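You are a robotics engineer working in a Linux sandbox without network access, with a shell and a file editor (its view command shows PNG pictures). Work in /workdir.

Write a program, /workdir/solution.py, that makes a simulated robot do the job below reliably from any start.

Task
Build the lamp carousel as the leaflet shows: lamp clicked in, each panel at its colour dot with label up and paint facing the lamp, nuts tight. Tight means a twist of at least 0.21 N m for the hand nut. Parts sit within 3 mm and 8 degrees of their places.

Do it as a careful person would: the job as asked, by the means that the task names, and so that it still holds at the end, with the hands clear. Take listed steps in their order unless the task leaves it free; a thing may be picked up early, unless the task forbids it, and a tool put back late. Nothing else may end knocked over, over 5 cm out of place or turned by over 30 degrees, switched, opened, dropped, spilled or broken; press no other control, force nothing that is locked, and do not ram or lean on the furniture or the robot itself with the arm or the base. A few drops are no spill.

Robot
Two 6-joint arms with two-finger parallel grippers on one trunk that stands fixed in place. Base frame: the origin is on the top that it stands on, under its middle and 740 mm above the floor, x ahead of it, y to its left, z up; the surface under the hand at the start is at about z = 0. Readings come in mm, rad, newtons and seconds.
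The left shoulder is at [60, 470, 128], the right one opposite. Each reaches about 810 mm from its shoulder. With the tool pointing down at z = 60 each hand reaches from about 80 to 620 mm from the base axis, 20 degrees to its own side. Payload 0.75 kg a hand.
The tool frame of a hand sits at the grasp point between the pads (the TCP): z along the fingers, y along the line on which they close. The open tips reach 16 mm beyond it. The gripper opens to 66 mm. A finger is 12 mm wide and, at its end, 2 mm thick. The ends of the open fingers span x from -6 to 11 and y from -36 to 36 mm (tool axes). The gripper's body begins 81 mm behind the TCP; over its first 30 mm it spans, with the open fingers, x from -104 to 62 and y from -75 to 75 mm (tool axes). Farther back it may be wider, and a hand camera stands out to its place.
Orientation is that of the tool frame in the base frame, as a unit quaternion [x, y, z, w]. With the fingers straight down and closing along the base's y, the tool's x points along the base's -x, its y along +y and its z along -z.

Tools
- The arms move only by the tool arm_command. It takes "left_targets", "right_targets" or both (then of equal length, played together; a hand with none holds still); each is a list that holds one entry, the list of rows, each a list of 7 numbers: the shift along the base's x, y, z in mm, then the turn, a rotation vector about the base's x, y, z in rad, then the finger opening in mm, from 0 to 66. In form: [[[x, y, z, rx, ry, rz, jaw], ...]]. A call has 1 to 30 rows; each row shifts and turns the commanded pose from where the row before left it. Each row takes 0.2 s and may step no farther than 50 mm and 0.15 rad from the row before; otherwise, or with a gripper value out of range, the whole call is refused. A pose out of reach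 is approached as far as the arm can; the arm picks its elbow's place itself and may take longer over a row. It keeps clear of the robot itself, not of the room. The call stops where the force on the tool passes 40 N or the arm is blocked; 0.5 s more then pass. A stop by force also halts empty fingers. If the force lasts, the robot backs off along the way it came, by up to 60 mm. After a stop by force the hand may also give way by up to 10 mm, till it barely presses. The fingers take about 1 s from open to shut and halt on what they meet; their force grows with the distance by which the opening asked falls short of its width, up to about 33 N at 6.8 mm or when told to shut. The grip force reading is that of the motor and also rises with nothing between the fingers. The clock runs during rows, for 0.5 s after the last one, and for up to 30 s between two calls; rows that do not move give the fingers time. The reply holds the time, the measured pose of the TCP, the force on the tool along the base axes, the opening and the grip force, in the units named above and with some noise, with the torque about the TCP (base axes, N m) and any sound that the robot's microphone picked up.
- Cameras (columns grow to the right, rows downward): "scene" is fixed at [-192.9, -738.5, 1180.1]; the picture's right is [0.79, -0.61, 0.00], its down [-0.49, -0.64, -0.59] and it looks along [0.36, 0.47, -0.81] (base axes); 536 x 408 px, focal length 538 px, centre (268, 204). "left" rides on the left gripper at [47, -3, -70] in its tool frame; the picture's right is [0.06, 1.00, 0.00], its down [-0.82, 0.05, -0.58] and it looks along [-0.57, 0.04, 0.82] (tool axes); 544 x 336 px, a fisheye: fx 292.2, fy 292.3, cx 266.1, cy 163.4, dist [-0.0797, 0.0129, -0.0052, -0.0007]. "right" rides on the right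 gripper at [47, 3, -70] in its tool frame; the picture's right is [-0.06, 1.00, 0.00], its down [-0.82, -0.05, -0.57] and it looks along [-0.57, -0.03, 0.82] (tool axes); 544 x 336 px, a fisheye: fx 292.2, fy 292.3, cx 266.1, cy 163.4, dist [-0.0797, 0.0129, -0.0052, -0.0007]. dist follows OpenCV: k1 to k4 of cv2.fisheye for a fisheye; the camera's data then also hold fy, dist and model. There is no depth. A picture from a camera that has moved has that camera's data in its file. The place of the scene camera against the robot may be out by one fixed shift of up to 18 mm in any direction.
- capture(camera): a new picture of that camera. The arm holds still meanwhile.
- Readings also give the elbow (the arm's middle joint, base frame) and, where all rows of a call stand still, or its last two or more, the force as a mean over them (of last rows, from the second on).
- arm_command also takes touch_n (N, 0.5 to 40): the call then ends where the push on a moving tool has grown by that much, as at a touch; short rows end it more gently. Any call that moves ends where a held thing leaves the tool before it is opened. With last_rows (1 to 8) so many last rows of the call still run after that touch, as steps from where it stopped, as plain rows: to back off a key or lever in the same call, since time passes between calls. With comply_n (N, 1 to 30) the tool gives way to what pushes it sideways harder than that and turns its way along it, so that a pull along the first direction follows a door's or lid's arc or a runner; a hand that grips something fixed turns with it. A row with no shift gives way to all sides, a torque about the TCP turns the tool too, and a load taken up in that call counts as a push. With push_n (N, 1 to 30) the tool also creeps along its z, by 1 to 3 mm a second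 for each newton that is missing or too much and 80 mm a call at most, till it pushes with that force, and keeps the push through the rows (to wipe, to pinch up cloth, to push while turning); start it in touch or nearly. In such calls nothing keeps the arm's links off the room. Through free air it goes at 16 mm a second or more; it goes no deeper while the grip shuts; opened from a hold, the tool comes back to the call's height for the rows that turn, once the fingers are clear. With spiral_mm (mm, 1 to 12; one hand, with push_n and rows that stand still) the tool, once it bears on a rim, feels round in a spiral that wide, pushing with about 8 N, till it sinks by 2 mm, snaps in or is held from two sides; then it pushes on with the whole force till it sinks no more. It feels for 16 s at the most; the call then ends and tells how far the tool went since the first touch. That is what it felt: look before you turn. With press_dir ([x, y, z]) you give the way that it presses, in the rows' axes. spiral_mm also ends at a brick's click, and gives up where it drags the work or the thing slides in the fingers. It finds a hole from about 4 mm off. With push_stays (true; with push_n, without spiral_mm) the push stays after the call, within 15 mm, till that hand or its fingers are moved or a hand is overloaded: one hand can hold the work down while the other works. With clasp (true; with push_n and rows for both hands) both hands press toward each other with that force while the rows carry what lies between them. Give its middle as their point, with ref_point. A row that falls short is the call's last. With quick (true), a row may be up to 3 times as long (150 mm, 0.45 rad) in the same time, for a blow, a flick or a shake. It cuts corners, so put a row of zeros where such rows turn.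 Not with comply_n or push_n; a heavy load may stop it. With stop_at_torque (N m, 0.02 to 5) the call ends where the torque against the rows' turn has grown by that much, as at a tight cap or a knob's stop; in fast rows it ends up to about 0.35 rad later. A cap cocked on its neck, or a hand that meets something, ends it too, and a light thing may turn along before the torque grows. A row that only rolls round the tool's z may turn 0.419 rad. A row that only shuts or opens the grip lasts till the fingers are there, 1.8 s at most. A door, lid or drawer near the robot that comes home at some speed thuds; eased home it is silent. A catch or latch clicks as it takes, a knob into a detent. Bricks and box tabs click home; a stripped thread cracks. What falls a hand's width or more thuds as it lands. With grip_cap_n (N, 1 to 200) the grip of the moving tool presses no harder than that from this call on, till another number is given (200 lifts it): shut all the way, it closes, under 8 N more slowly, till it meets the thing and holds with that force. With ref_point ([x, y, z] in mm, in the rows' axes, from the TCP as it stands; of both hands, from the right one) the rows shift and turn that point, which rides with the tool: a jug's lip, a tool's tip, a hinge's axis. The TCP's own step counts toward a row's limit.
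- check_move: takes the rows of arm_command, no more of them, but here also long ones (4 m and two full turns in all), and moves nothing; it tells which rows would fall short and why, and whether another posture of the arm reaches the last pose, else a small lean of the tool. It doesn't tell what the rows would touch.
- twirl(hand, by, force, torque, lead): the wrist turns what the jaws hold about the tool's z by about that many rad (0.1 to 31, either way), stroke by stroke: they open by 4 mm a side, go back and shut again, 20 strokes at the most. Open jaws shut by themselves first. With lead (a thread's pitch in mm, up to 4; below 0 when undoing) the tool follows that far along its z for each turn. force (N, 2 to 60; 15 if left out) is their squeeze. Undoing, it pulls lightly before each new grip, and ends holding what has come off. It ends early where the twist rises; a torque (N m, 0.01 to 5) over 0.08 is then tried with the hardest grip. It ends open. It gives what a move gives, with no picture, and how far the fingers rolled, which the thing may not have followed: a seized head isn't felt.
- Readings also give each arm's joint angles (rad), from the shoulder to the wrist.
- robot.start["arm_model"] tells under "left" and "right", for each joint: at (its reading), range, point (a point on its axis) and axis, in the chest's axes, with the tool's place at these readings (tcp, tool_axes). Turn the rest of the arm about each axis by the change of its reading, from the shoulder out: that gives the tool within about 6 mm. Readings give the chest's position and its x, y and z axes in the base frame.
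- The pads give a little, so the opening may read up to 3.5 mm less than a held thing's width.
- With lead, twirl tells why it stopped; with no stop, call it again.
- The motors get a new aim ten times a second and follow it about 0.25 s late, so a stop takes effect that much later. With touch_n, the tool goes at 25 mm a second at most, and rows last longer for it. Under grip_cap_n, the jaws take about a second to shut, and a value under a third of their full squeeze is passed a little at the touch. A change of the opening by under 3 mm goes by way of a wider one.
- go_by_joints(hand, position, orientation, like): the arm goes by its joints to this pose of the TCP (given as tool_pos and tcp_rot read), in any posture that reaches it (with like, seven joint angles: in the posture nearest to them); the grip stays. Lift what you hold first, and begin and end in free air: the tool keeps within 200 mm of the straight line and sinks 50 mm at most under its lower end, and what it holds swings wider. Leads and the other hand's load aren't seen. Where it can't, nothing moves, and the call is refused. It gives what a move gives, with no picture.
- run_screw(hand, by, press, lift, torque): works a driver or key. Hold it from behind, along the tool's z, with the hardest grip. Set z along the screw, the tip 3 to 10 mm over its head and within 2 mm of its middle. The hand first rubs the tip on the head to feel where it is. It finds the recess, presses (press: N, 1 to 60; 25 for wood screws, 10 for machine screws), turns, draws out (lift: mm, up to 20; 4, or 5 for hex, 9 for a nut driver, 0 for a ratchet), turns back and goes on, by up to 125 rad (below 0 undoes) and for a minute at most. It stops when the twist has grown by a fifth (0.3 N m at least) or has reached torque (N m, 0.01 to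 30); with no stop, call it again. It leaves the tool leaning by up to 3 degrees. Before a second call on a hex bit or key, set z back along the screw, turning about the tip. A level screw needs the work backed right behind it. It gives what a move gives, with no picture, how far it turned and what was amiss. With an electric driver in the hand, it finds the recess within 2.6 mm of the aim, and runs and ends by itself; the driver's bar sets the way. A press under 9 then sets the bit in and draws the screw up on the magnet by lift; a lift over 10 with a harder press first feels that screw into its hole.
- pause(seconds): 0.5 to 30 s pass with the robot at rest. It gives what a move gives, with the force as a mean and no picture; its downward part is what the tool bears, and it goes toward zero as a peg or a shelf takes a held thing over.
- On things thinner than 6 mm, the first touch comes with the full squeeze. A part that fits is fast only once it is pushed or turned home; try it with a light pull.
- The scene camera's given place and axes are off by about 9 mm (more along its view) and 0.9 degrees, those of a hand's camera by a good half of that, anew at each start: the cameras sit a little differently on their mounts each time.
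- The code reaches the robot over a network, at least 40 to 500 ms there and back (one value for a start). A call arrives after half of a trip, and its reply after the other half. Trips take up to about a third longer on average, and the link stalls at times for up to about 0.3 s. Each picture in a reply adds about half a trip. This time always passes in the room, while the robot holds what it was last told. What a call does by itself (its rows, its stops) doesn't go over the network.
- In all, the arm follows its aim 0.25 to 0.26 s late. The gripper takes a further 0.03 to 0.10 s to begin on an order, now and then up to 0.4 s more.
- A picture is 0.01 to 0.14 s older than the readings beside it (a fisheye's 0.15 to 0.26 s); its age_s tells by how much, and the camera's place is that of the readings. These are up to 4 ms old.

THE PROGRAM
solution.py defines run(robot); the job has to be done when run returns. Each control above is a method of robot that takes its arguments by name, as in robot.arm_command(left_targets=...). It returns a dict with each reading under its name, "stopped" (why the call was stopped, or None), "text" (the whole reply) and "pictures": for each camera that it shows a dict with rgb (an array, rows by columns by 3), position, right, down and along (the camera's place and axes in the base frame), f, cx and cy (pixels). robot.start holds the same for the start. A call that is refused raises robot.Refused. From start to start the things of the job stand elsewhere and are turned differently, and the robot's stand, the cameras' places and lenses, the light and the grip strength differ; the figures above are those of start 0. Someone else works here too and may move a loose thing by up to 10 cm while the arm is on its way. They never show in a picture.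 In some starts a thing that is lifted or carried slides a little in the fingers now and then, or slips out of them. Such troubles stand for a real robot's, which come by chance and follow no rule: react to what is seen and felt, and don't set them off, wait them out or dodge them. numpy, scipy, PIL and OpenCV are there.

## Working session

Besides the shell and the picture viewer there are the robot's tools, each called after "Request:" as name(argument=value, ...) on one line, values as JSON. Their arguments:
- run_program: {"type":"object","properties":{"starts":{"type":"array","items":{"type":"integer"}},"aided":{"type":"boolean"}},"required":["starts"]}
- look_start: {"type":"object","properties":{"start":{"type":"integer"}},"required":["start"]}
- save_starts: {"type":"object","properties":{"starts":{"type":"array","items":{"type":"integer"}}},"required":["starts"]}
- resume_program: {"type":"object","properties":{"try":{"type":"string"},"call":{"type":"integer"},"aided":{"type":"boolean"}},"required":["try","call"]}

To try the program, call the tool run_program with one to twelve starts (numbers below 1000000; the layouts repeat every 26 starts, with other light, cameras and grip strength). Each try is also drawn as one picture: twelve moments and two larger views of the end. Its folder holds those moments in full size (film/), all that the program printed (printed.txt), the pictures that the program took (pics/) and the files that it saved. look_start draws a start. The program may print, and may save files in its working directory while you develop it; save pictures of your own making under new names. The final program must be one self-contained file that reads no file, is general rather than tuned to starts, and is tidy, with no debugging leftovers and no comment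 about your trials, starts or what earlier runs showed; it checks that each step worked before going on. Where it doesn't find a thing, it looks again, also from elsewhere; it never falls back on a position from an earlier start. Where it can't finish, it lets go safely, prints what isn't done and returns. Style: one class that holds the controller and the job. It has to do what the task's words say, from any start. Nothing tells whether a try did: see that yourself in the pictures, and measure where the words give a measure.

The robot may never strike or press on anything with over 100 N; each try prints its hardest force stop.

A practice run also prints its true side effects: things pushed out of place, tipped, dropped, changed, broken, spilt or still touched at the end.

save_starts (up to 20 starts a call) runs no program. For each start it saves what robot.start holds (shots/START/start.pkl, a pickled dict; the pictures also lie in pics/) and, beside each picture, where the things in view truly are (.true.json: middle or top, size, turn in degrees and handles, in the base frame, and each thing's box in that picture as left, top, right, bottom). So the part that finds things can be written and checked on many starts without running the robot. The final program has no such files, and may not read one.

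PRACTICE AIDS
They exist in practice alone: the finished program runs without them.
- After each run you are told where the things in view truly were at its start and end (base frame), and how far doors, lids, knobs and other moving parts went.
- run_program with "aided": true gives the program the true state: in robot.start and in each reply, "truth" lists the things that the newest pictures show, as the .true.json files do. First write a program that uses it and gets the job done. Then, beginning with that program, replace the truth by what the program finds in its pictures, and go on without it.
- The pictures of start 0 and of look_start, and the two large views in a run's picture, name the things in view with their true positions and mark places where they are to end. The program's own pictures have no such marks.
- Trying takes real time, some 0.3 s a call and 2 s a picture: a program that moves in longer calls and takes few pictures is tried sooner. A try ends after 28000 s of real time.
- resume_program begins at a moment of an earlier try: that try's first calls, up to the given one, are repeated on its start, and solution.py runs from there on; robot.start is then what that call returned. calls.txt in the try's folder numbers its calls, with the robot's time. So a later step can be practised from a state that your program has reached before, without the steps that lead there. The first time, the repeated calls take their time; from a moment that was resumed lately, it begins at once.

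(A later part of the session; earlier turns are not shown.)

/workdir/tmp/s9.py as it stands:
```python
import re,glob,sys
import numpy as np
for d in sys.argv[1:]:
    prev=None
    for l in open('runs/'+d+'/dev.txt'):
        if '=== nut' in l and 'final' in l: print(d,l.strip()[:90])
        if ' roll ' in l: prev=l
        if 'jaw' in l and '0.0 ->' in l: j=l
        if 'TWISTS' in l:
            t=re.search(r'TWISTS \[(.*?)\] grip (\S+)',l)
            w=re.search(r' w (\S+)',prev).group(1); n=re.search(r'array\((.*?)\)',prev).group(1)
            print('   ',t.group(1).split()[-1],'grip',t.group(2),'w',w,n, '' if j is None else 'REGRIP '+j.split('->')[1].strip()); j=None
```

Request:
run_program(starts=[254,255,256,257,258,259,260,261,262,263,275,278])

```text
start 254: the program ran to its end; ended at 2122 s after 966 calls; force stops 0; side effects: none; picture: runs/033_start254/film.png
truly, at the start (base frame, mm): carousel base middle [322.0, -19.0, 77.0], turned -86.0 degrees; red exposure panel middle [287.0, 283.0, 68.0], turned -80.0 degrees; yellow exposure panel middle [202.0, 331.0, 68.0], turned -80.0 degrees; blue exposure panel middle [223.0, 209.0, 68.0], turned -80.0 degrees; orange exposure panel middle [298.0, 222.0, 68.0], turned -80.0 degrees; green exposure panel middle [216.0, 271.0, 68.0], turned -80.0 degrees; purple exposure panel middle [277.0, 344.0, 68.0], turned -80.0 degrees; narrow filter tube middle [-6.0, -270.0, 57.0], turned -57.0 degrees; wide filter tube middle [267.0, -292.0, 57.0], turned -151.0 degrees; filter lid middle [133.0, -74.0, 9.0], turned 30.0 degrees; spacer tube middle [398.0, -260.0, 67.0], turned -101.0 degrees; spacer tube middle [388.0, -311.0, 67.0], turned -101.0 degrees; spacer tube middle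 [378.0, -362.0, 67.0], turned -101.0 degrees; top ring middle [494.0, 295.0, 17.0], turned -109.0 degrees; xenon lamp middle [408.0, -209.0, 69.0], turned -101.0 degrees; hand nut middle [207.0, -188.0, 8.0], turned 109.0 degrees
truly, at the end (base frame, mm): carousel base middle [322.0, -22.0, 77.0], turned -87.0 degrees; red exposure panel middle [364.0, -88.0, 76.0], turned -147.0 degrees; yellow exposure panel middle [400.0, -18.0, 76.0], turned -87.0 degrees; blue exposure panel middle [358.0, 48.0, 76.0], turned -27.0 degrees; orange exposure panel middle [280.0, 43.0, 76.0], turned 33.0 degrees; green exposure panel middle [245.0, -26.0, 76.0], turned 92.0 degrees; purple exposure panel middle [286.0, -91.0, 76.0], turned 153.0 degrees; wide filter tube middle [323.0, -22.0, 73.0], turned -117.0 degrees; filter lid middle [323.0, -22.0, 132.0], turned 18.0 degrees; spacer tube middle [401.0, 28.0, 77.0], turned -17.0 degrees; spacer tube middle [327.0, -115.0, 77.0], turned -122.0 degrees; spacer tube middle [240.0, 21.0, 77.0], turned -32.0 degrees; top ring middle [322.0, -21.0, 141.0], turned 153.0 degrees; hand nut middle [327.0, -115.0, 152.0], turned 24.0 degrees; hand nut middle [401.0, 28.0, 152.0], turned 162.0 degrees; hand nut middle [240.0, 21.0, 152.0], turned 160.0 degrees
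The carousel is built.
left to do [] calls 966 cpu 67

start 255: the program ran to its end; ended at 1787 s after 1032 calls; force stops 0; side effects: none; picture: runs/033_start255/film.png
truly, at the start (base frame, mm): carousel base middle [285.0, 0.0, 77.0], turned -90.0 degrees; red exposure panel middle [253.0, 253.0, 68.0], turned -82.0 degrees; yellow exposure panel middle [170.0, 305.0, 68.0], turned -82.0 degrees; blue exposure panel middle [186.0, 182.0, 68.0], turned -82.0 degrees; orange exposure panel middle [261.0, 192.0, 68.0], turned -82.0 degrees; green exposure panel middle [182.0, 244.0, 68.0], turned -82.0 degrees; purple exposure panel middle [245.0, 315.0, 68.0], turned -82.0 degrees; narrow filter tube middle [439.0, -84.0, 57.0], turned 126.0 degrees; wide filter tube middle [232.0, -297.0, 57.0], turned 166.0 degrees; filter lid middle [361.0, -439.0, 9.0], turned 81.0 degrees; spacer tube middle [387.0, -244.0, 67.0], turned -70.0 degrees; spacer tube middle [405.0, -293.0, 67.0], turned -70.0 degrees; spacer tube middle [423.0, -342.0, 67.0], turned -70.0 degrees; top ring middle [451.0, 279.0, 17.0], turned -89.0 degrees; xenon lamp middle [369.0, -196.0, 69.0], turned -70.0 degrees; hand nut middle [86.0, -54.0, 8.0], turned -165.0 degrees
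truly, at the end (base frame, mm): carousel base middle [280.0, 0.0, 77.0], turned -94.0 degrees; red exposure panel middle [315.0, -70.0, 76.0], turned -154.0 degrees; yellow exposure panel middle [358.0, -5.0, 76.0], turned -94.0 degrees; blue exposure panel middle [324.0, 66.0, 76.0], turned -34.0 degrees; orange exposure panel middle [246.0, 71.0, 76.0], turned 26.0 degrees; green exposure panel middle [202.0, 7.0, 76.0], turned 86.0 degrees; purple exposure panel middle [237.0, -64.0, 76.0], turned 146.0 degrees; wide filter tube middle [281.0, 1.0, 73.0], turned 177.0 degrees; filter lid middle [281.0, 1.0, 132.0], turned 106.0 degrees; spacer tube middle [365.0, 41.0, 77.0], turned 18.0 degrees; spacer tube middle [274.0, -92.0, 77.0], turned -109.0 degrees; spacer tube middle [204.0, 53.0, 77.0], turned -18.0 degrees; top ring middle [280.0, 1.0, 141.0], turned -94.0 degrees; hand nut middle [364.0, 41.0, 152.0], turned 178.0 degrees; hand nut middle [274.0, -92.0, 152.0], turned -62.0 degrees; hand nut middle [203.0, 52.0, 152.0], turned 15.0 degrees
The carousel is built.
left to do [] calls 1032 cpu 68

start 256: the program ran to its end; ended at 1784 s after 922 calls; force stops 0; side effects: none; picture: runs/033_start256/film.png
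truly, at the start (base frame, mm): carousel base middle [263.0, -20.0, 77.0], turned 88.0 degrees; yellow exposure panel middle [77.0, 305.0, 68.0], turned -58.0 degrees; blue exposure panel middle [142.0, 199.0, 68.0], turned -58.0 degrees; green exposure panel middle [113.0, 254.0, 68.0], turned -58.0 degrees; narrow filter tube middle [385.0, -186.0, 57.0], turned -101.0 degrees; wide filter tube middle [183.0, -403.0, 57.0], turned 68.0 degrees; filter lid middle [395.0, -339.0, 9.0], turned 175.0 degrees; spacer tube middle [294.0, -274.0, 67.0], turned -90.0 degrees; spacer tube middle [294.0, -326.0, 67.0], turned -90.0 degrees; spacer tube middle [294.0, -378.0, 67.0], turned -90.0 degrees; top ring middle [467.0, 277.0, 17.0], turned -99.0 degrees; xenon lamp middle [294.0, -222.0, 69.0], turned -90.0 degrees; hand nut middle [206.0, -226.0, 8.0], turned 97.0 degrees; hand nut middle [89.0, -174.0, 8.0], turned -15.0 degrees; lamp stand middle [294.0, -300.0, 20.0], turned -90.0 degrees; ring rest middle [467.0, 277.0, 7.0], turned -54.0 degrees
truly, at the end (base frame, mm): carousel base middle [260.0, -22.0, 77.0], turned 88.0 degrees; red exposure panel middle [224.0, 46.0, 76.0], turned 27.0 degrees; yellow exposure panel middle [183.0, -19.0, 76.0], turned 88.0 degrees; blue exposure panel middle [218.0, -88.0, 76.0], turned 147.0 degrees; orange exposure panel middle [296.0, -92.0, 76.0], turned -153.0 degrees; green exposure panel middle [338.0, -25.0, 76.0], turned -93.0 degrees; purple exposure panel middle [302.0, 44.0, 76.0], turned -32.0 degrees; wide filter tube middle [260.0, -23.0, 73.0], turned -24.0 degrees; filter lid middle [261.0, -22.0, 132.0], turned -113.0 degrees; spacer tube middle [178.0, -65.0, 77.0], turned -106.0 degrees; spacer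 tube middle [264.0, 71.0, 77.0], turned -80.0 degrees; spacer tube middle [339.0, -72.0, 77.0], turned -66.0 degrees; top ring middle [260.0, -22.0, 141.0], turned -152.0 degrees; hand nut middle [339.0, -72.0, 152.0], turned 92.0 degrees; hand nut middle [264.0, 71.0, 152.0], turned -2.0 degrees; hand nut middle [178.0, -65.0, 152.0], turned 157.0 degrees
The carousel is built.
left to do [] calls 922 cpu 64

start 257: the program ran to its end; ended at 1763 s after 970 calls; force stops 0; side effects: none; picture: runs/033_start257/film.png
truly, at the start (base frame, mm): carousel base middle [249.0, -20.0, 77.0], turned -86.0 degrees; red exposure panel middle [237.0, 273.0, 68.0], turned -95.0 degrees; yellow exposure panel middle [166.0, 341.0, 68.0], turned -95.0 degrees; blue exposure panel middle [155.0, 218.0, 68.0], turned -95.0 degrees; orange exposure panel middle [231.0, 211.0, 68.0], turned -95.0 degrees; green exposure panel middle [165.0, 279.0, 68.0], turned -95.0 degrees; purple exposure panel middle [242.0, 334.0, 68.0], turned -95.0 degrees; narrow filter tube middle [444.0, -347.0, 57.0], turned 150.0 degrees; wide filter tube middle [452.0, -97.0, 57.0], turned 65.0 degrees; filter lid middle [86.0, -190.0, 9.0], turned -109.0 degrees; spacer tube middle [368.0, -236.0, 67.0], turned -86.0 degrees; spacer tube middle [372.0, -288.0, 67.0], turned -86.0 degrees; spacer tube middle [376.0, -340.0, 67.0], turned -86.0 degrees; top ring middle [447.0, 316.0, 17.0], turned -91.0 degrees; xenon lamp middle [364.0, -184.0, 69.0], turned -86.0 degrees; hand nut middle [225.0, -177.0, 8.0], turned -64.0 degrees
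truly, at the end (base frame, mm): carousel base middle [248.0, -25.0, 77.0], turned -85.0 degrees; red exposure panel middle [292.0, -89.0, 76.0], turned -145.0 degrees; yellow exposure panel middle [325.0, -17.0, 76.0], turned -85.0 degrees; blue exposure panel middle [280.0, 46.0, 76.0], turned -25.0 degrees; orange exposure panel middle [202.0, 39.0, 76.0], turned 35.0 degrees; green exposure panel middle [170.0, -32.0, 76.0], turned 95.0 degrees; purple exposure panel middle [215.0, -96.0, 76.0], turned 155.0 degrees; wide filter tube middle [248.0, -26.0, 73.0], turned 85.0 degrees; filter lid middle [248.0, -25.0, 132.0], turned -59.0 degrees; spacer tube middle [324.0, 29.0, 77.0], turned -18.0 degrees; spacer tube middle [256.0, -117.0, 77.0], turned -105.0 degrees; spacer tube middle [163.0, 15.0, 77.0], turned -30.0 degrees; top ring middle [247.0, -24.0, 141.0], turned 155.0 degrees; hand nut middle [256.0, -118.0, 152.0], turned 118.0 degrees; hand nut middle [324.0, 29.0, 152.0], turned -38.0 degrees; hand nut middle [163.0, 14.0, 152.0], turned 118.0 degrees
The carousel is built.
left to do [] calls 970 cpu 72

start 258: the program ran to its end; ended at 1504 s after 867 calls; force stops 0; side effects: none; picture: runs/033_start258/film.png
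truly, at the start (base frame, mm): carousel base middle [285.0, -100.0, 77.0], turned -90.0 degrees; red exposure panel middle [276.0, 156.0, 68.0], turned -100.0 degrees; blue exposure panel middle [191.0, 108.0, 68.0], turned -100.0 degrees; orange exposure panel middle [265.0, 95.0, 68.0], turned -100.0 degrees; green exposure panel middle [205.0, 168.0, 68.0], turned -100.0 degrees; purple exposure panel middle [287.0, 217.0, 68.0], turned -100.0 degrees; narrow filter tube middle [231.0, -534.0, 57.0], turned 9.0 degrees; wide filter tube middle [445.0, -229.0, 57.0], turned -79.0 degrees; filter lid middle [444.0, -339.0, 9.0], turned -18.0 degrees; spacer tube middle [333.0, -339.0, 67.0], turned -87.0 degrees; spacer tube middle [335.0, -391.0, 67.0], turned -87.0 degrees; spacer tube middle [338.0, -443.0, 67.0], turned -87.0 degrees; top ring middle [470.0, 220.0, 17.0], turned -108.0 degrees; xenon lamp middle [330.0, -288.0, 69.0], turned -87.0 degrees; hand nut middle [116.0, -246.0, 8.0], turned -129.0 degrees; hand nut middle [198.0, -366.0, 8.0], turned -143.0 degrees
truly, at the end (base frame, mm): carousel base middle [287.0, -106.0, 77.0], turned -94.0 degrees; red exposure panel middle [322.0, -176.0, 76.0], turned -154.0 degrees; yellow exposure panel middle [365.0, -112.0, 76.0], turned -94.0 degrees; blue exposure panel middle [330.0, -40.0, 76.0], turned -34.0 degrees; orange exposure panel middle [253.0, -36.0, 76.0], turned 26.0 degrees; green exposure panel middle [210.0, -102.0, 76.0], turned 87.0 degrees; purple exposure panel middle [244.0, -171.0, 76.0], turned 145.0 degrees; wide filter tube middle [288.0, -105.0, 73.0], turned -51.0 degrees; filter lid middle [288.0, -106.0, 132.0], turned -35.0 degrees; spacer tube middle [210.0,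 -54.0, 77.0], turned -41.0 degrees; spacer tube middle [282.0, -198.0, 77.0], turned -117.0 degrees; spacer tube middle [371.0, -64.0, 77.0], turned 13.0 degrees; top ring middle [287.0, -106.0, 141.0], turned -93.0 degrees; hand nut middle [281.0, -199.0, 152.0], turned 168.0 degrees; hand nut middle [210.0, -54.0, 152.0], turned -130.0 degrees; hand nut middle [371.0, -65.0, 152.0], turned 34.0 degrees
The carousel is built.
left to do [] calls 867 cpu 60

start 259: the program ran to its end; ended at 1997 s after 1146 calls; force stops 0; side effects: none; picture: runs/033_start259/film.png
truly, at the start (base frame, mm): carousel base middle [308.0, 32.0, 77.0], turned 90.0 degrees; red exposure panel middle [229.0, 298.0, 68.0], turned -73.0 degrees; yellow exposure panel middle [138.0, 336.0, 68.0], turned -73.0 degrees; blue exposure panel middle [174.0, 217.0, 68.0], turned -73.0 degrees; orange exposure panel middle [247.0, 239.0, 68.0], turned -73.0 degrees; green exposure panel middle [160.0, 278.0, 68.0], turned -73.0 degrees; purple exposure panel middle [211.0, 358.0, 68.0], turned -73.0 degrees; narrow filter tube middle [83.0, 60.0, 57.0], turned 116.0 degrees; wide filter tube middle [171.0, -191.0, 57.0], turned -90.0 degrees; filter lid middle [384.0, -132.0, 9.0], turned -130.0 degrees; spacer tube middle [268.0, -186.0, 67.0], turned -84.0 degrees; spacer tube middle [274.0, -238.0, 67.0], turned -84.0 degrees; spacer tube middle [280.0, -290.0, 67.0], turned -84.0 degrees; top ring middle [428.0, 341.0, 17.0], turned -95.0 degrees; xenon lamp middle [263.0, -134.0, 69.0], turned -84.0 degrees; hand nut middle [163.0, -43.0, 8.0], turned 157.0 degrees
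truly, at the end (base frame, mm): carousel base middle [308.0, 32.0, 77.0], turned 89.0 degrees; red exposure panel middle [270.0, 100.0, 76.0], turned 29.0 degrees; yellow exposure panel middle [230.0, 33.0, 76.0], turned 89.0 degrees; blue exposure panel middle [267.0, -35.0, 76.0], turned 149.0 degrees; orange exposure panel middle [345.0, -37.0, 76.0], turned -151.0 degrees; green exposure panel middle [386.0, 30.0, 76.0], turned -91.0 degrees; purple exposure panel middle [349.0, 98.0, 76.0], turned -31.0 degrees; wide filter tube middle [307.0, 32.0, 73.0], turned -107.0 degrees; filter lid middle [308.0, 31.0, 132.0], turned -116.0 degrees; spacer tube middle [310.0, 124.0, 77.0], turned -113.0 degrees; spacer tube middle [226.0, -12.0, 77.0], turned -107.0 degrees; spacer tube middle [388.0, -16.0, 77.0], turned -69.0 degrees; top ring middle [307.0, 32.0, 141.0], turned -151.0 degrees; hand nut middle [226.0, -13.0, 152.0], turned -161.0 degrees; hand nut middle [387.0, -16.0, 152.0], turned 145.0 degrees; hand nut middle [310.0, 125.0, 152.0], turned -145.0 degrees
Trying again: the right arm stopped: stopped in row 9 (right hand): the held thing left the tool; the commanded pose is now the measured one.
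The carousel is built.
left to do [] calls 1146 cpu 86

start 260: the program ran to its end; ended at 1840 s after 1035 calls; force stops 0; side effects: none; picture: runs/033_start260/film.png
truly, at the start (base frame, mm): carousel base middle [191.0, -5.0, 77.0], turned -92.0 degrees; red exposure panel middle [89.0, 270.0, 68.0], turned -57.0 degrees; yellow exposure panel middle [-9.0, 280.0, 68.0], turned -57.0 degrees; blue exposure panel middle [59.0, 176.0, 68.0], turned -57.0 degrees; orange exposure panel middle [123.0, 218.0, 68.0], turned -57.0 degrees; green exposure panel middle [29.0, 230.0, 68.0], turned -57.0 degrees; purple exposure panel middle [55.0, 321.0, 68.0], turned -57.0 degrees; narrow filter tube middle [191.0, -347.0, 57.0], turned 87.0 degrees; wide filter tube middle [349.0, -95.0, 57.0], turned -73.0 degrees; filter lid middle [183.0, -244.0, 9.0], turned 173.0 degrees; spacer tube middle [267.0, -244.0, 67.0], turned -81.0 degrees; spacer tube middle [275.0, -296.0, 67.0], turned -81.0 degrees; spacer tube middle [283.0, -347.0, 67.0], turned -81.0 degrees; top ring middle [323.0, 326.0, 17.0], turned -100.0 degrees; xenon lamp middle [259.0, -193.0, 69.0], turned -81.0 degrees; hand nut middle [-44.0, -100.0, 8.0], turned 111.0 degrees
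truly, at the end (base frame, mm): carousel base middle [191.0, -6.0, 77.0], turned -92.0 degrees; red exposure panel middle [228.0, -75.0, 76.0], turned -152.0 degrees; yellow exposure panel middle [269.0, -9.0, 76.0], turned -92.0 degrees; blue exposure panel middle [233.0, 60.0, 76.0], turned -31.0 degrees; orange exposure panel middle [155.0, 63.0, 76.0], turned 29.0 degrees; green exposure panel middle [113.0, -3.0, 76.0], turned 88.0 degrees; purple exposure panel middle [150.0, -72.0, 76.0], turned 148.0 degrees; wide filter tube middle [191.0, -6.0, 73.0], turned -44.0 degrees; filter lid middle [192.0, -6.0, 132.0], turned -173.0 degrees; spacer tube middle [112.0, 44.0, 77.0], turned -60.0 degrees; spacer tube middle [188.0, -99.0, 77.0], turned -117.0 degrees; spacer tube middle [274.0, 38.0, 77.0], turned -5.0 degrees; top ring middle [191.0, -6.0, 141.0], turned -92.0 degrees; hand nut middle [188.0, -99.0, 152.0], turned -56.0 degrees; hand nut middle [273.0, 38.0, 152.0], turned -3.0 degrees; hand nut middle [112.0, 43.0, 152.0], turned 169.0 degrees
The green panel may still lean in its slot.
The carousel is built.
left to do [] calls 1035 cpu 75

start 261: the program ran to its end; ended at 1717 s after 996 calls; force stops 0; side effects: none; picture: runs/033_start261/film.png
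truly, at the start (base frame, mm): carousel base middle [290.0, -11.0, 77.0], turned -91.0 degrees; red exposure panel middle [229.0, 256.0, 68.0], turned -129.0 degrees; yellow exposure panel middle [208.0, 352.0, 68.0], turned -129.0 degrees; blue exposure panel middle [131.0, 255.0, 68.0], turned -129.0 degrees; orange exposure panel middle [190.0, 207.0, 68.0], turned -129.0 degrees; green exposure panel middle [173.0, 301.0, 68.0], turned -129.0 degrees; purple exposure panel middle [268.0, 304.0, 68.0], turned -129.0 degrees; narrow filter tube middle [263.0, -201.0, 57.0], turned -64.0 degrees; wide filter tube middle [251.0, -350.0, 57.0], turned -101.0 degrees; filter lid middle [487.0, -387.0, 9.0], turned -151.0 degrees; spacer tube middle [351.0, -251.0, 67.0], turned -88.0 degrees; spacer tube middle [353.0, -303.0, 67.0], turned -88.0 degrees; spacer tube middle [355.0, -355.0, 67.0], turned -88.0 degrees; top ring middle [466.0, 264.0, 17.0], turned -90.0 degrees; xenon lamp middle [349.0, -199.0, 69.0], turned -88.0 degrees; hand nut middle [80.0, -122.0, 8.0], turned -7.0 degrees
truly, at the end (base frame, mm): carousel base middle [289.0, -10.0, 77.0], turned -89.0 degrees; red exposure panel middle [329.0, -77.0, 76.0], turned -149.0 degrees; yellow exposure panel middle [367.0, -9.0, 76.0], turned -89.0 degrees; blue exposure panel middle [326.0, 59.0, 76.0], turned -29.0 degrees; orange exposure panel middle [248.0, 57.0, 76.0], turned 31.0 degrees; green exposure panel middle [211.0, -11.0, 76.0], turned 91.0 degrees; purple exposure panel middle [251.0, -78.0, 76.0], turned 150.0 degrees; wide filter tube middle [289.0, -10.0, 73.0], turned -70.0 degrees; filter lid middle [289.0, -10.0, 132.0], turned -88.0 degrees; spacer tube middle [291.0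, -102.0, 77.0], turned -113.0 degrees; spacer tube middle [208.0, 36.0, 77.0], turned -39.0 degrees; spacer tube middle [369.0, 37.0, 77.0], turned -44.0 degrees; top ring middle [288.0, -10.0, 141.0], turned -89.0 degrees; hand nut middle [369.0, 38.0, 152.0], turned 4.0 degrees; hand nut middle [208.0, 35.0, 152.0], turned 39.0 degrees; hand nut middle [290.0, -103.0, 152.0], turned -32.0 degrees
The carousel is built.
left to do [] calls 996 cpu 69

start 262: the program ran to its end; ended at 1720 s after 959 calls; force stops 0; side effects: none; picture: runs/033_start262/film.png
truly, at the start (base frame, mm): carousel base middle [249.0, -23.0, 77.0], turned -90.0 degrees; red exposure panel middle [201.0, 270.0, 68.0], turned -88.0 degrees; yellow exposure panel middle [123.0, 330.0, 68.0], turned -88.0 degrees; blue exposure panel middle [127.0, 206.0, 68.0], turned -88.0 degrees; orange exposure panel middle [203.0, 208.0, 68.0], turned -88.0 degrees; green exposure panel middle [129.0, 268.0, 68.0], turned -88.0 degrees; purple exposure panel middle [199.0, 332.0, 68.0], turned -88.0 degrees; narrow filter tube middle [336.0, -173.0, 57.0], turned 106.0 degrees; wide filter tube middle [406.0, -88.0, 57.0], turned -145.0 degrees; filter lid middle [279.0, -283.0, 9.0], turned 179.0 degrees; spacer tube middle [425.0, -252.0, 67.0], turned -80.0 degrees; spacer tube middle [434.0, -303.0, 67.0], turned -80.0 degrees; spacer tube middle [443.0, -354.0, 67.0], turned -80.0 degrees; top ring middle [417.0, 346.0, 17.0], turned -102.0 degrees; xenon lamp middle [416.0, -200.0, 69.0], turned -80.0 degrees; hand nut middle [163.0, -186.0, 8.0], turned -154.0 degrees
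truly, at the end (base frame, mm): carousel base middle [249.0, -24.0, 77.0], turned -89.0 degrees; red exposure panel middle [289.0, -91.0, 76.0], turned -149.0 degrees; yellow exposure panel middle [326.0, -23.0, 76.0], turned -89.0 degrees; blue exposure panel middle [286.0, 44.0, 76.0], turned -29.0 degrees; orange exposure panel middle [208.0, 43.0, 76.0], turned 31.0 degrees; green exposure panel middle [170.0, -25.0, 76.0], turned 91.0 degrees; purple exposure panel middle [210.0, -92.0, 76.0], turned 151.0 degrees; wide filter tube middle [249.0, -24.0, 73.0], turned -130.0 degrees; filter lid middle [249.0, -24.0, 132.0], turned -135.0 degrees; spacer tube middle [329.0, 23.0, 77.0], turned 2.0 degrees; spacer tube middle [250.0, -117.0, 77.0], turned -112.0 degrees; spacer tube middle [168.0, 21.0, 77.0], turned -4.0 degrees; top ring middle [248.0, -24.0, 141.0], turned 151.0 degrees; hand nut middle [167.0, 21.0, 152.0], turned 121.0 degrees; hand nut middle [250.0, -117.0, 152.0], turned 81.0 degrees; hand nut middle [329.0, 23.0, 152.0], turned 94.0 degrees
Trying again: the nut has slipped out.
The carousel is built.
left to do [] calls 959 cpu 81

start 263: the program ran to its end; ended at 1913 s after 948 calls; force stops 0; side effects: none; picture: runs/033_start263/film.png
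truly, at the start (base frame, mm): carousel base middle [270.0, -21.0, 77.0], turned -91.0 degrees; red exposure panel middle [227.0, 266.0, 68.0], turned -100.0 degrees; blue exposure panel middle [141.0, 218.0, 68.0], turned -100.0 degrees; orange exposure panel middle [216.0, 205.0, 68.0], turned -100.0 degrees; green exposure panel middle [156.0, 279.0, 68.0], turned -100.0 degrees; purple exposure panel middle [237.0, 327.0, 68.0], turned -100.0 degrees; narrow filter tube middle [423.0, -118.0, 57.0], turned -43.0 degrees; wide filter tube middle [306.0, -277.0, 57.0], turned 88.0 degrees; filter lid middle [225.0, -425.0, 9.0], turned -52.0 degrees; spacer tube middle [388.0, -235.0, 67.0], turned -92.0 degrees; spacer tube middle [387.0, -287.0, 67.0], turned -92.0 degrees; spacer tube middle [385.0, -339.0, 67.0], turned -92.0 degrees; top ring middle [427.0, 295.0, 17.0], turned -94.0 degrees; xenon lamp middle [390.0, -183.0, 69.0], turned -92.0 degrees; hand nut middle [103.0, -131.0, 8.0], turned 21.0 degrees; hand nut middle [66.0, -242.0, 8.0], turned 174.0 degrees
truly, at the end (base frame, mm): carousel base middle [271.0, -28.0, 77.0], turned -93.0 degrees; red exposure panel middle [306.0, -97.0, 76.0], turned -153.0 degrees; yellow exposure panel middle [349.0, -33.0, 76.0], turned -93.0 degrees; blue exposure panel middle [313.0, 38.0, 76.0], turned -33.0 degrees; orange exposure panel middle [235.0, 42.0, 76.0], turned 27.0 degrees; green exposure panel middle [193.0, -23.0, 76.0], turned 87.0 degrees; purple exposure panel middle [227.0, -93.0, 76.0], turned 146.0 degrees; wide filter tube middle [270.0, -27.0, 73.0], turned 101.0 degrees; filter lid middle [271.0, -27.0, 132.0], turned -10.0 degrees; spacer tube middle [354.0, 14.0, 77.0],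 turned -20.0 degrees; spacer tube middle [266.0, -120.0, 77.0], turned -119.0 degrees; spacer tube middle [193.0, 24.0, 77.0], turned -44.0 degrees; top ring middle [271.0, -28.0, 141.0], turned -93.0 degrees; hand nut middle [193.0, 24.0, 152.0], turned -34.0 degrees; hand nut middle [354.0, 14.0, 152.0], turned 161.0 degrees; hand nut middle [265.0, -120.0, 152.0], turned -137.0 degrees
The carousel is built.
left to do [] calls 948 cpu 69

start 275: the program ran to its end; ended at 1768 s after 964 calls; force stops 0; side effects: none; picture: runs/033_start275/film.png
truly, at the start (base frame, mm): carousel base middle [346.0, -65.0, 77.0], turned 172.0 degrees; red exposure panel middle [295.0, 198.0, 68.0], turned -96.0 degrees; yellow exposure panel middle [226.0, 267.0, 68.0], turned -96.0 degrees; blue exposure panel middle [213.0, 144.0, 68.0], turned -96.0 degrees; orange exposure panel middle [289.0, 136.0, 68.0], turned -96.0 degrees; green exposure panel middle [223.0, 205.0, 68.0], turned -96.0 degrees; purple exposure panel middle [301.0, 260.0, 68.0], turned -96.0 degrees; narrow filter tube middle [221.0, -449.0, 57.0], turned -77.0 degrees; wide filter tube middle [248.0, -379.0, 57.0], turned 96.0 degrees; filter lid middle [444.0, -342.0, 9.0], turned 32.0 degrees; spacer tube middle [335.0, -332.0, 67.0], turned -76.0 degrees; spacer tube middle [347.0, -382.0, 67.0], turned -76.0 degrees; spacer tube middle [360.0, -433.0, 67.0], turned -76.0 degrees; top ring middle [496.0, 228.0, 17.0], turned -95.0 degrees; xenon lamp middle [323.0, -281.0, 69.0], turned -76.0 degrees; hand nut middle [258.0, -234.0, 8.0], turned 83.0 degrees
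truly, at the end (base frame, mm): carousel base middle [345.0, -63.0, 77.0], turned 175.0 degrees; red exposure panel middle [274.0, -96.0, 76.0], turned 114.0 degrees; yellow exposure panel middle [338.0, -141.0, 76.0], turned 175.0 degrees; blue exposure panel middle [409.0, -108.0, 76.0], turned -125.0 degrees; green exposure panel middle [352.0, 15.0, 76.0], turned -5.0 degrees; purple exposure panel middle [281.0, -19.0, 76.0], turned 55.0 degrees; wide filter tube middle [345.0, -64.0, 73.0], turned 120.0 degrees; filter lid middle [345.0, -63.0, 132.0], turned 56.0 degrees; spacer tube middle [399.0, 13.0, 77.0], turned 106.0 degrees; spacer tube middle [385.0, -147.0, 77.0], turned -81.0 degrees; spacer tube middle [253.0, -55.0, 77.0], turned 11.0 degrees; top ring middle [345.0, -63.0, 141.0], turned 174.0 degrees; hand nut middle [252.0, -55.0, 152.0], turned -35.0 degrees; hand nut middle [384.0, -147.0, 152.0], turned 89.0 degrees; lamp stand middle [338.0, -359.0, 20.0], turned -76.0 degrees; panel holder middle [260.0, 202.0, 12.0], turned -96.0 degrees
The carousel is built.
left to do [] calls 964 cpu 65

start 278: the program ran to its end; ended at 1944 s after 1150 calls; force stops 0; side effects: none; picture: runs/033_start278/film.png
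truly, at the start (base frame, mm): carousel base middle [281.0, -7.0, 77.0], turned -87.0 degrees; red exposure panel middle [275.0, 272.0, 68.0], turned -101.0 degrees; yellow exposure panel middle [212.0, 348.0, 68.0], turned -101.0 degrees; blue exposure panel middle [189.0, 226.0, 68.0], turned -101.0 degrees; orange exposure panel middle [263.0, 211.0, 68.0], turned -101.0 degrees; green exposure panel middle [204.0, 286.0, 68.0], turned -101.0 degrees; purple exposure panel middle [287.0, 333.0, 68.0], turned -101.0 degrees; narrow filter tube middle [259.0, -168.0, 57.0], turned -73.0 degrees; wide filter tube middle [140.0, -353.0, 57.0], turned -88.0 degrees; filter lid middle [442.0, -331.0, 9.0], turned -163.0 degrees; spacer tube middle [348.0, -234.0, 67.0], turned -84.0 degrees; spacer tube middle [353.0, -286.0, 67.0], turned -84.0 degrees; spacer tube middle [358.0, -338.0, 67.0], turned -84.0 degrees; top ring middle [477.0, 280.0, 17.0], turned -89.0 degrees; xenon lamp middle [343.0, -183.0, 69.0], turned -84.0 degrees; hand nut middle [94.0, -187.0, 8.0], turned 69.0 degrees
truly, at the end (base frame, mm): carousel base middle [282.0, -11.0, 77.0], turned -89.0 degrees; red exposure panel middle [322.0, -78.0, 76.0], turned -148.0 degrees; yellow exposure panel middle [360.0, -9.0, 76.0], turned -89.0 degrees; blue exposure panel middle [319.0, 58.0, 76.0], turned -29.0 degrees; orange exposure panel middle [242.0, 56.0, 76.0], turned 31.0 degrees; green exposure panel middle [204.0, -11.0, 76.0], turned 91.0 degrees; purple exposure panel middle [244.0, -79.0, 76.0], turned 151.0 degrees; wide filter tube middle [282.0, -11.0, 73.0], turned 47.0 degrees; filter lid middle [281.0, -11.0, 132.0], turned -87.0 degrees; spacer tube middle [284.0,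 -103.0, 77.0], turned -127.0 degrees; spacer tube middle [362.0, 38.0, 77.0], turned 2.0 degrees; spacer tube middle [201.0, 35.0, 77.0], turned -32.0 degrees; top ring middle [282.0, -11.0, 141.0], turned -89.0 degrees; hand nut middle [362.0, 37.0, 152.0], turned 33.0 degrees; hand nut middle [201.0, 35.0, 152.0], turned 167.0 degrees; hand nut middle [284.0, -104.0, 152.0], turned -160.0 degrees
The green panel may still lean in its slot.
Trying again: the nut isn't where it was.
The carousel is built.
left to do [] calls 1150 cpu 77
```

```bash
cd /workdir; for d in runs/033_*; do echo "== $d"; grep -h "MISHAP\|SLID\|FALLEN\|HANDOVER" $d/dev.txt | cut -c1-170; grep -h "STANCE\|STRAIGHTEN\|=== ring\|=== spacer" $d/dev.txt | awk '{if($4=="STANCE") printf "%s%s%s ", substr($5,1,1), ($7>=0?"+":""), $7 ($9!="0.6"?"("$9")":""); else if ($4=="STRAIGHTEN") printf "S%s ", substr($7,1,1); else printf "| "} END{print ""}'; done; python3 tmp/s9.py 033 2>&1 | tail -n 40 | cut -c1-200
```

```text
== runs/033_start254
b+1.9 Sl b-1.7 Sl b-0.1 y-0.1 r+0.1 o+0.3 g+0.1 p-0.1 | | | y-0.2 b+0.2 o-0.2 g-0.2 p+0.0 r+-0.0 | y-0.5 b-0.2 o+-0.0 g-0.2 p+0.5 r+-0.0 
== runs/033_start255
b-0.1(0.57) y+2.3 Sr y+0.1 r+1.8 Sr r+2.1 Sr r-2.1 Sr r-2.0 Sr r-2.2(0.57) Sr r+0.2 o-0.2 g+-0.0 p-0.2 | | | y+0.3 b-0.1 o+0.2 g+0.0 p-0.1 r-0.2(0.57) | y-0.1 b-0.4 o+-0.0 g+0.0 p-0.5 r+0.2(0.57) 
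== runs/033_start256
b-0.1 y-0.1 r+0.2 o+1.9 Sr o-0.2 g-0.2 p-2.6 Sl p+0.2 | | | y-0.3 b+0.3 o-0.2 g+0.0 p+-0.0 r+0.0 | y+0.1 b+0.2 o-0.3 g+0.1 p-0.1 r+-0.0 
== runs/033_start257
b+-0.0 y+3.8 Sr y-0.1 r+2.8(0.54) Sr r-0.1 o+0.1 g+0.1 p-2.6 Sr p-0.1 | | | y-0.2 b+-0.0 o-0.1 g-0.4 p+0.1 r-0.3 | y-0.2 b-0.1 o+0.1 g+0.0 p-0.1 r-0.3 
== runs/033_start258
b-0.2 y-0.1 r-0.1 o+-0.0 g+-0.0 p-0.3 | | | y-0.1 b-0.1 o-0.1 g-0.1 p+0.1 r+0.2 | y-0.1 b+0.1 o+0.1 g+0.2 p+0.1 r+0.1 
== runs/033_start259
[35 76s cpu7] MISHAP the right arm stopped: stopped in row 9 (right hand): the held thing left the tool; the commanded pose is now the measured one
[73 178s cpu21] FALLEN lamp [ 316.3 -128.3    7.5] z axis [ 0.54 -0.84 -0.01] x axis [-0.26 -0.16 -0.95] low 0.2 gate (np.int64(30),)
b+-0.0 y+1.6 Sl y-2.5 Sl y+2.1 Sl y+0.1 r-0.1 o-0.1 g-2.2 Sl g-0.2 p+1.4 Sl p+1.8 Sl p-0.1 | | | y+0.0 b+0.1 o+0.0 g+-0.0 p+1.2 Sl p-2.3 Sl p+0.1 r+0.2 y-0.2 b+0.3 o+0.2 g+-0.0 p-0.1 r+0.2 | y-0.1 b+0.3 o-0.1 g-0.2 p+-0.0 r+0.0 
== runs/033_start260
b+-0.0 y-0.1 r+2.2 Sr r+0.0 o+1.7 Sl o-0.2 g-1.9 Sr g-2.0 Sr g-3.1 Sr g+1.9 Sr g-2.2 Sr g+1.7 Sr g-2.8 Sr p+0.2 | | | y+2.1 Sr y-0.1 b-0.1 o+0.1 g+-0.0 p-0.1 r+-0.0 y-0.3 b-0.1 o-0.1 g+0.0 p+0.1 r+0.3 | y-0.2 b+0.0 o+0.0 g+0.0 p+0.2 r-0.2 
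== runs/033_start261
[202 330s cpu21] SLID blue panel 17.4
[355 560s cpu30] SLID red panel 10.1
[474 751s cpu40] SLID purple panel 4.6
b+0.0 y-2.7 Sr y+1.4 Sr y+-0.0 r+0.1 o+0.1 g+0.0 p-0.1 | | | y-0.1 b+-0.0 o+0.0 g-0.2 p+-0.0 r-0.6 | y-0.2 b+0.0 o+0.2 g+0.2 p+0.0 r+0.0 
== runs/033_start262
[355 581s cpu35] SLID green panel 4.0
[392 634s cpu37] SLID purple panel 8.5
[465 745s cpu42] SLID spacer 15.2
[571 917s cpu53] MISHAP the nut has slipped out
[611 1025s cpu70] FALLEN nut [  59.3 -100.6   10.5] z axis [-0.02 -0.03  1.  ] x axis [ 0.7  -0.71 -0.01] low -1.2 gate (np.int64(30),)
b-0.3 y-0.2 r-0.1 o-0.1 g+0.0 p+0.0 | | | y+-0.0 b+0.0 o+-0.0 g-0.2 p-0.2 r+0.3 | y-0.3 b+-0.0 o+0.1 g+-0.0 p-0.4 r+0.2(0.57) 
== runs/033_start263
[196 386s cpu23] SLID blue panel 3.2
b-0.2 y+0.0 r-0.3 o+-0.0 g-2.3 Sr g-0.1 p-3.0 Sr p+0.0 | | | y-0.3 b-0.2 o-0.3(0.57) g-0.1 p+0.1 r+0.0 | y+0.1 b+0.2 o-0.2 g+0.2 p+-0.0 r-0.4 
== runs/033_start275
[228 398s cpu25] SLID yellow panel 3.3
b-0.1 y+0.0 r+0.1 o-0.1 g-2.1 Sl g+0.0 p-0.1 | | | | y+0.1 b+0.1 o-0.2 g+0.1 p+0.1 r+0.1 | y-0.2 b+0.1 o+-0.0 g-0.1 p-0.1 r+0.5 
== runs/033_start278
[754 1164s cpu62] MISHAP the nut isn't where it was
b+0.1 y+-0.0 r+0.0 o+0.1 g-1.8 Sl g-1.8 Sl g-1.7 Sl g+1.7 Sl g+2.1 Sl g-2.9 Sl g-3.8 Sl p-1.9 Sr p+0.1 | | | y-0.2 b+0.0 o+0.1 g+0.1 p-0.1 r+0.1 | y+-0.0 b-0.4 o-0.3 g+0.1 p+0.1 r-0.2 
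Traceback (most recent call last):
  File "/workdir/tmp/s9.py", line 5, in <module>
    for l in open('runs/'+d+'/dev.txt'):
             ~~~~^^^^^^^^^^^^^^^^^^^^^^
FileNotFoundError: [Errno 2] No such file or directory: 'runs/033/dev.txt'
```

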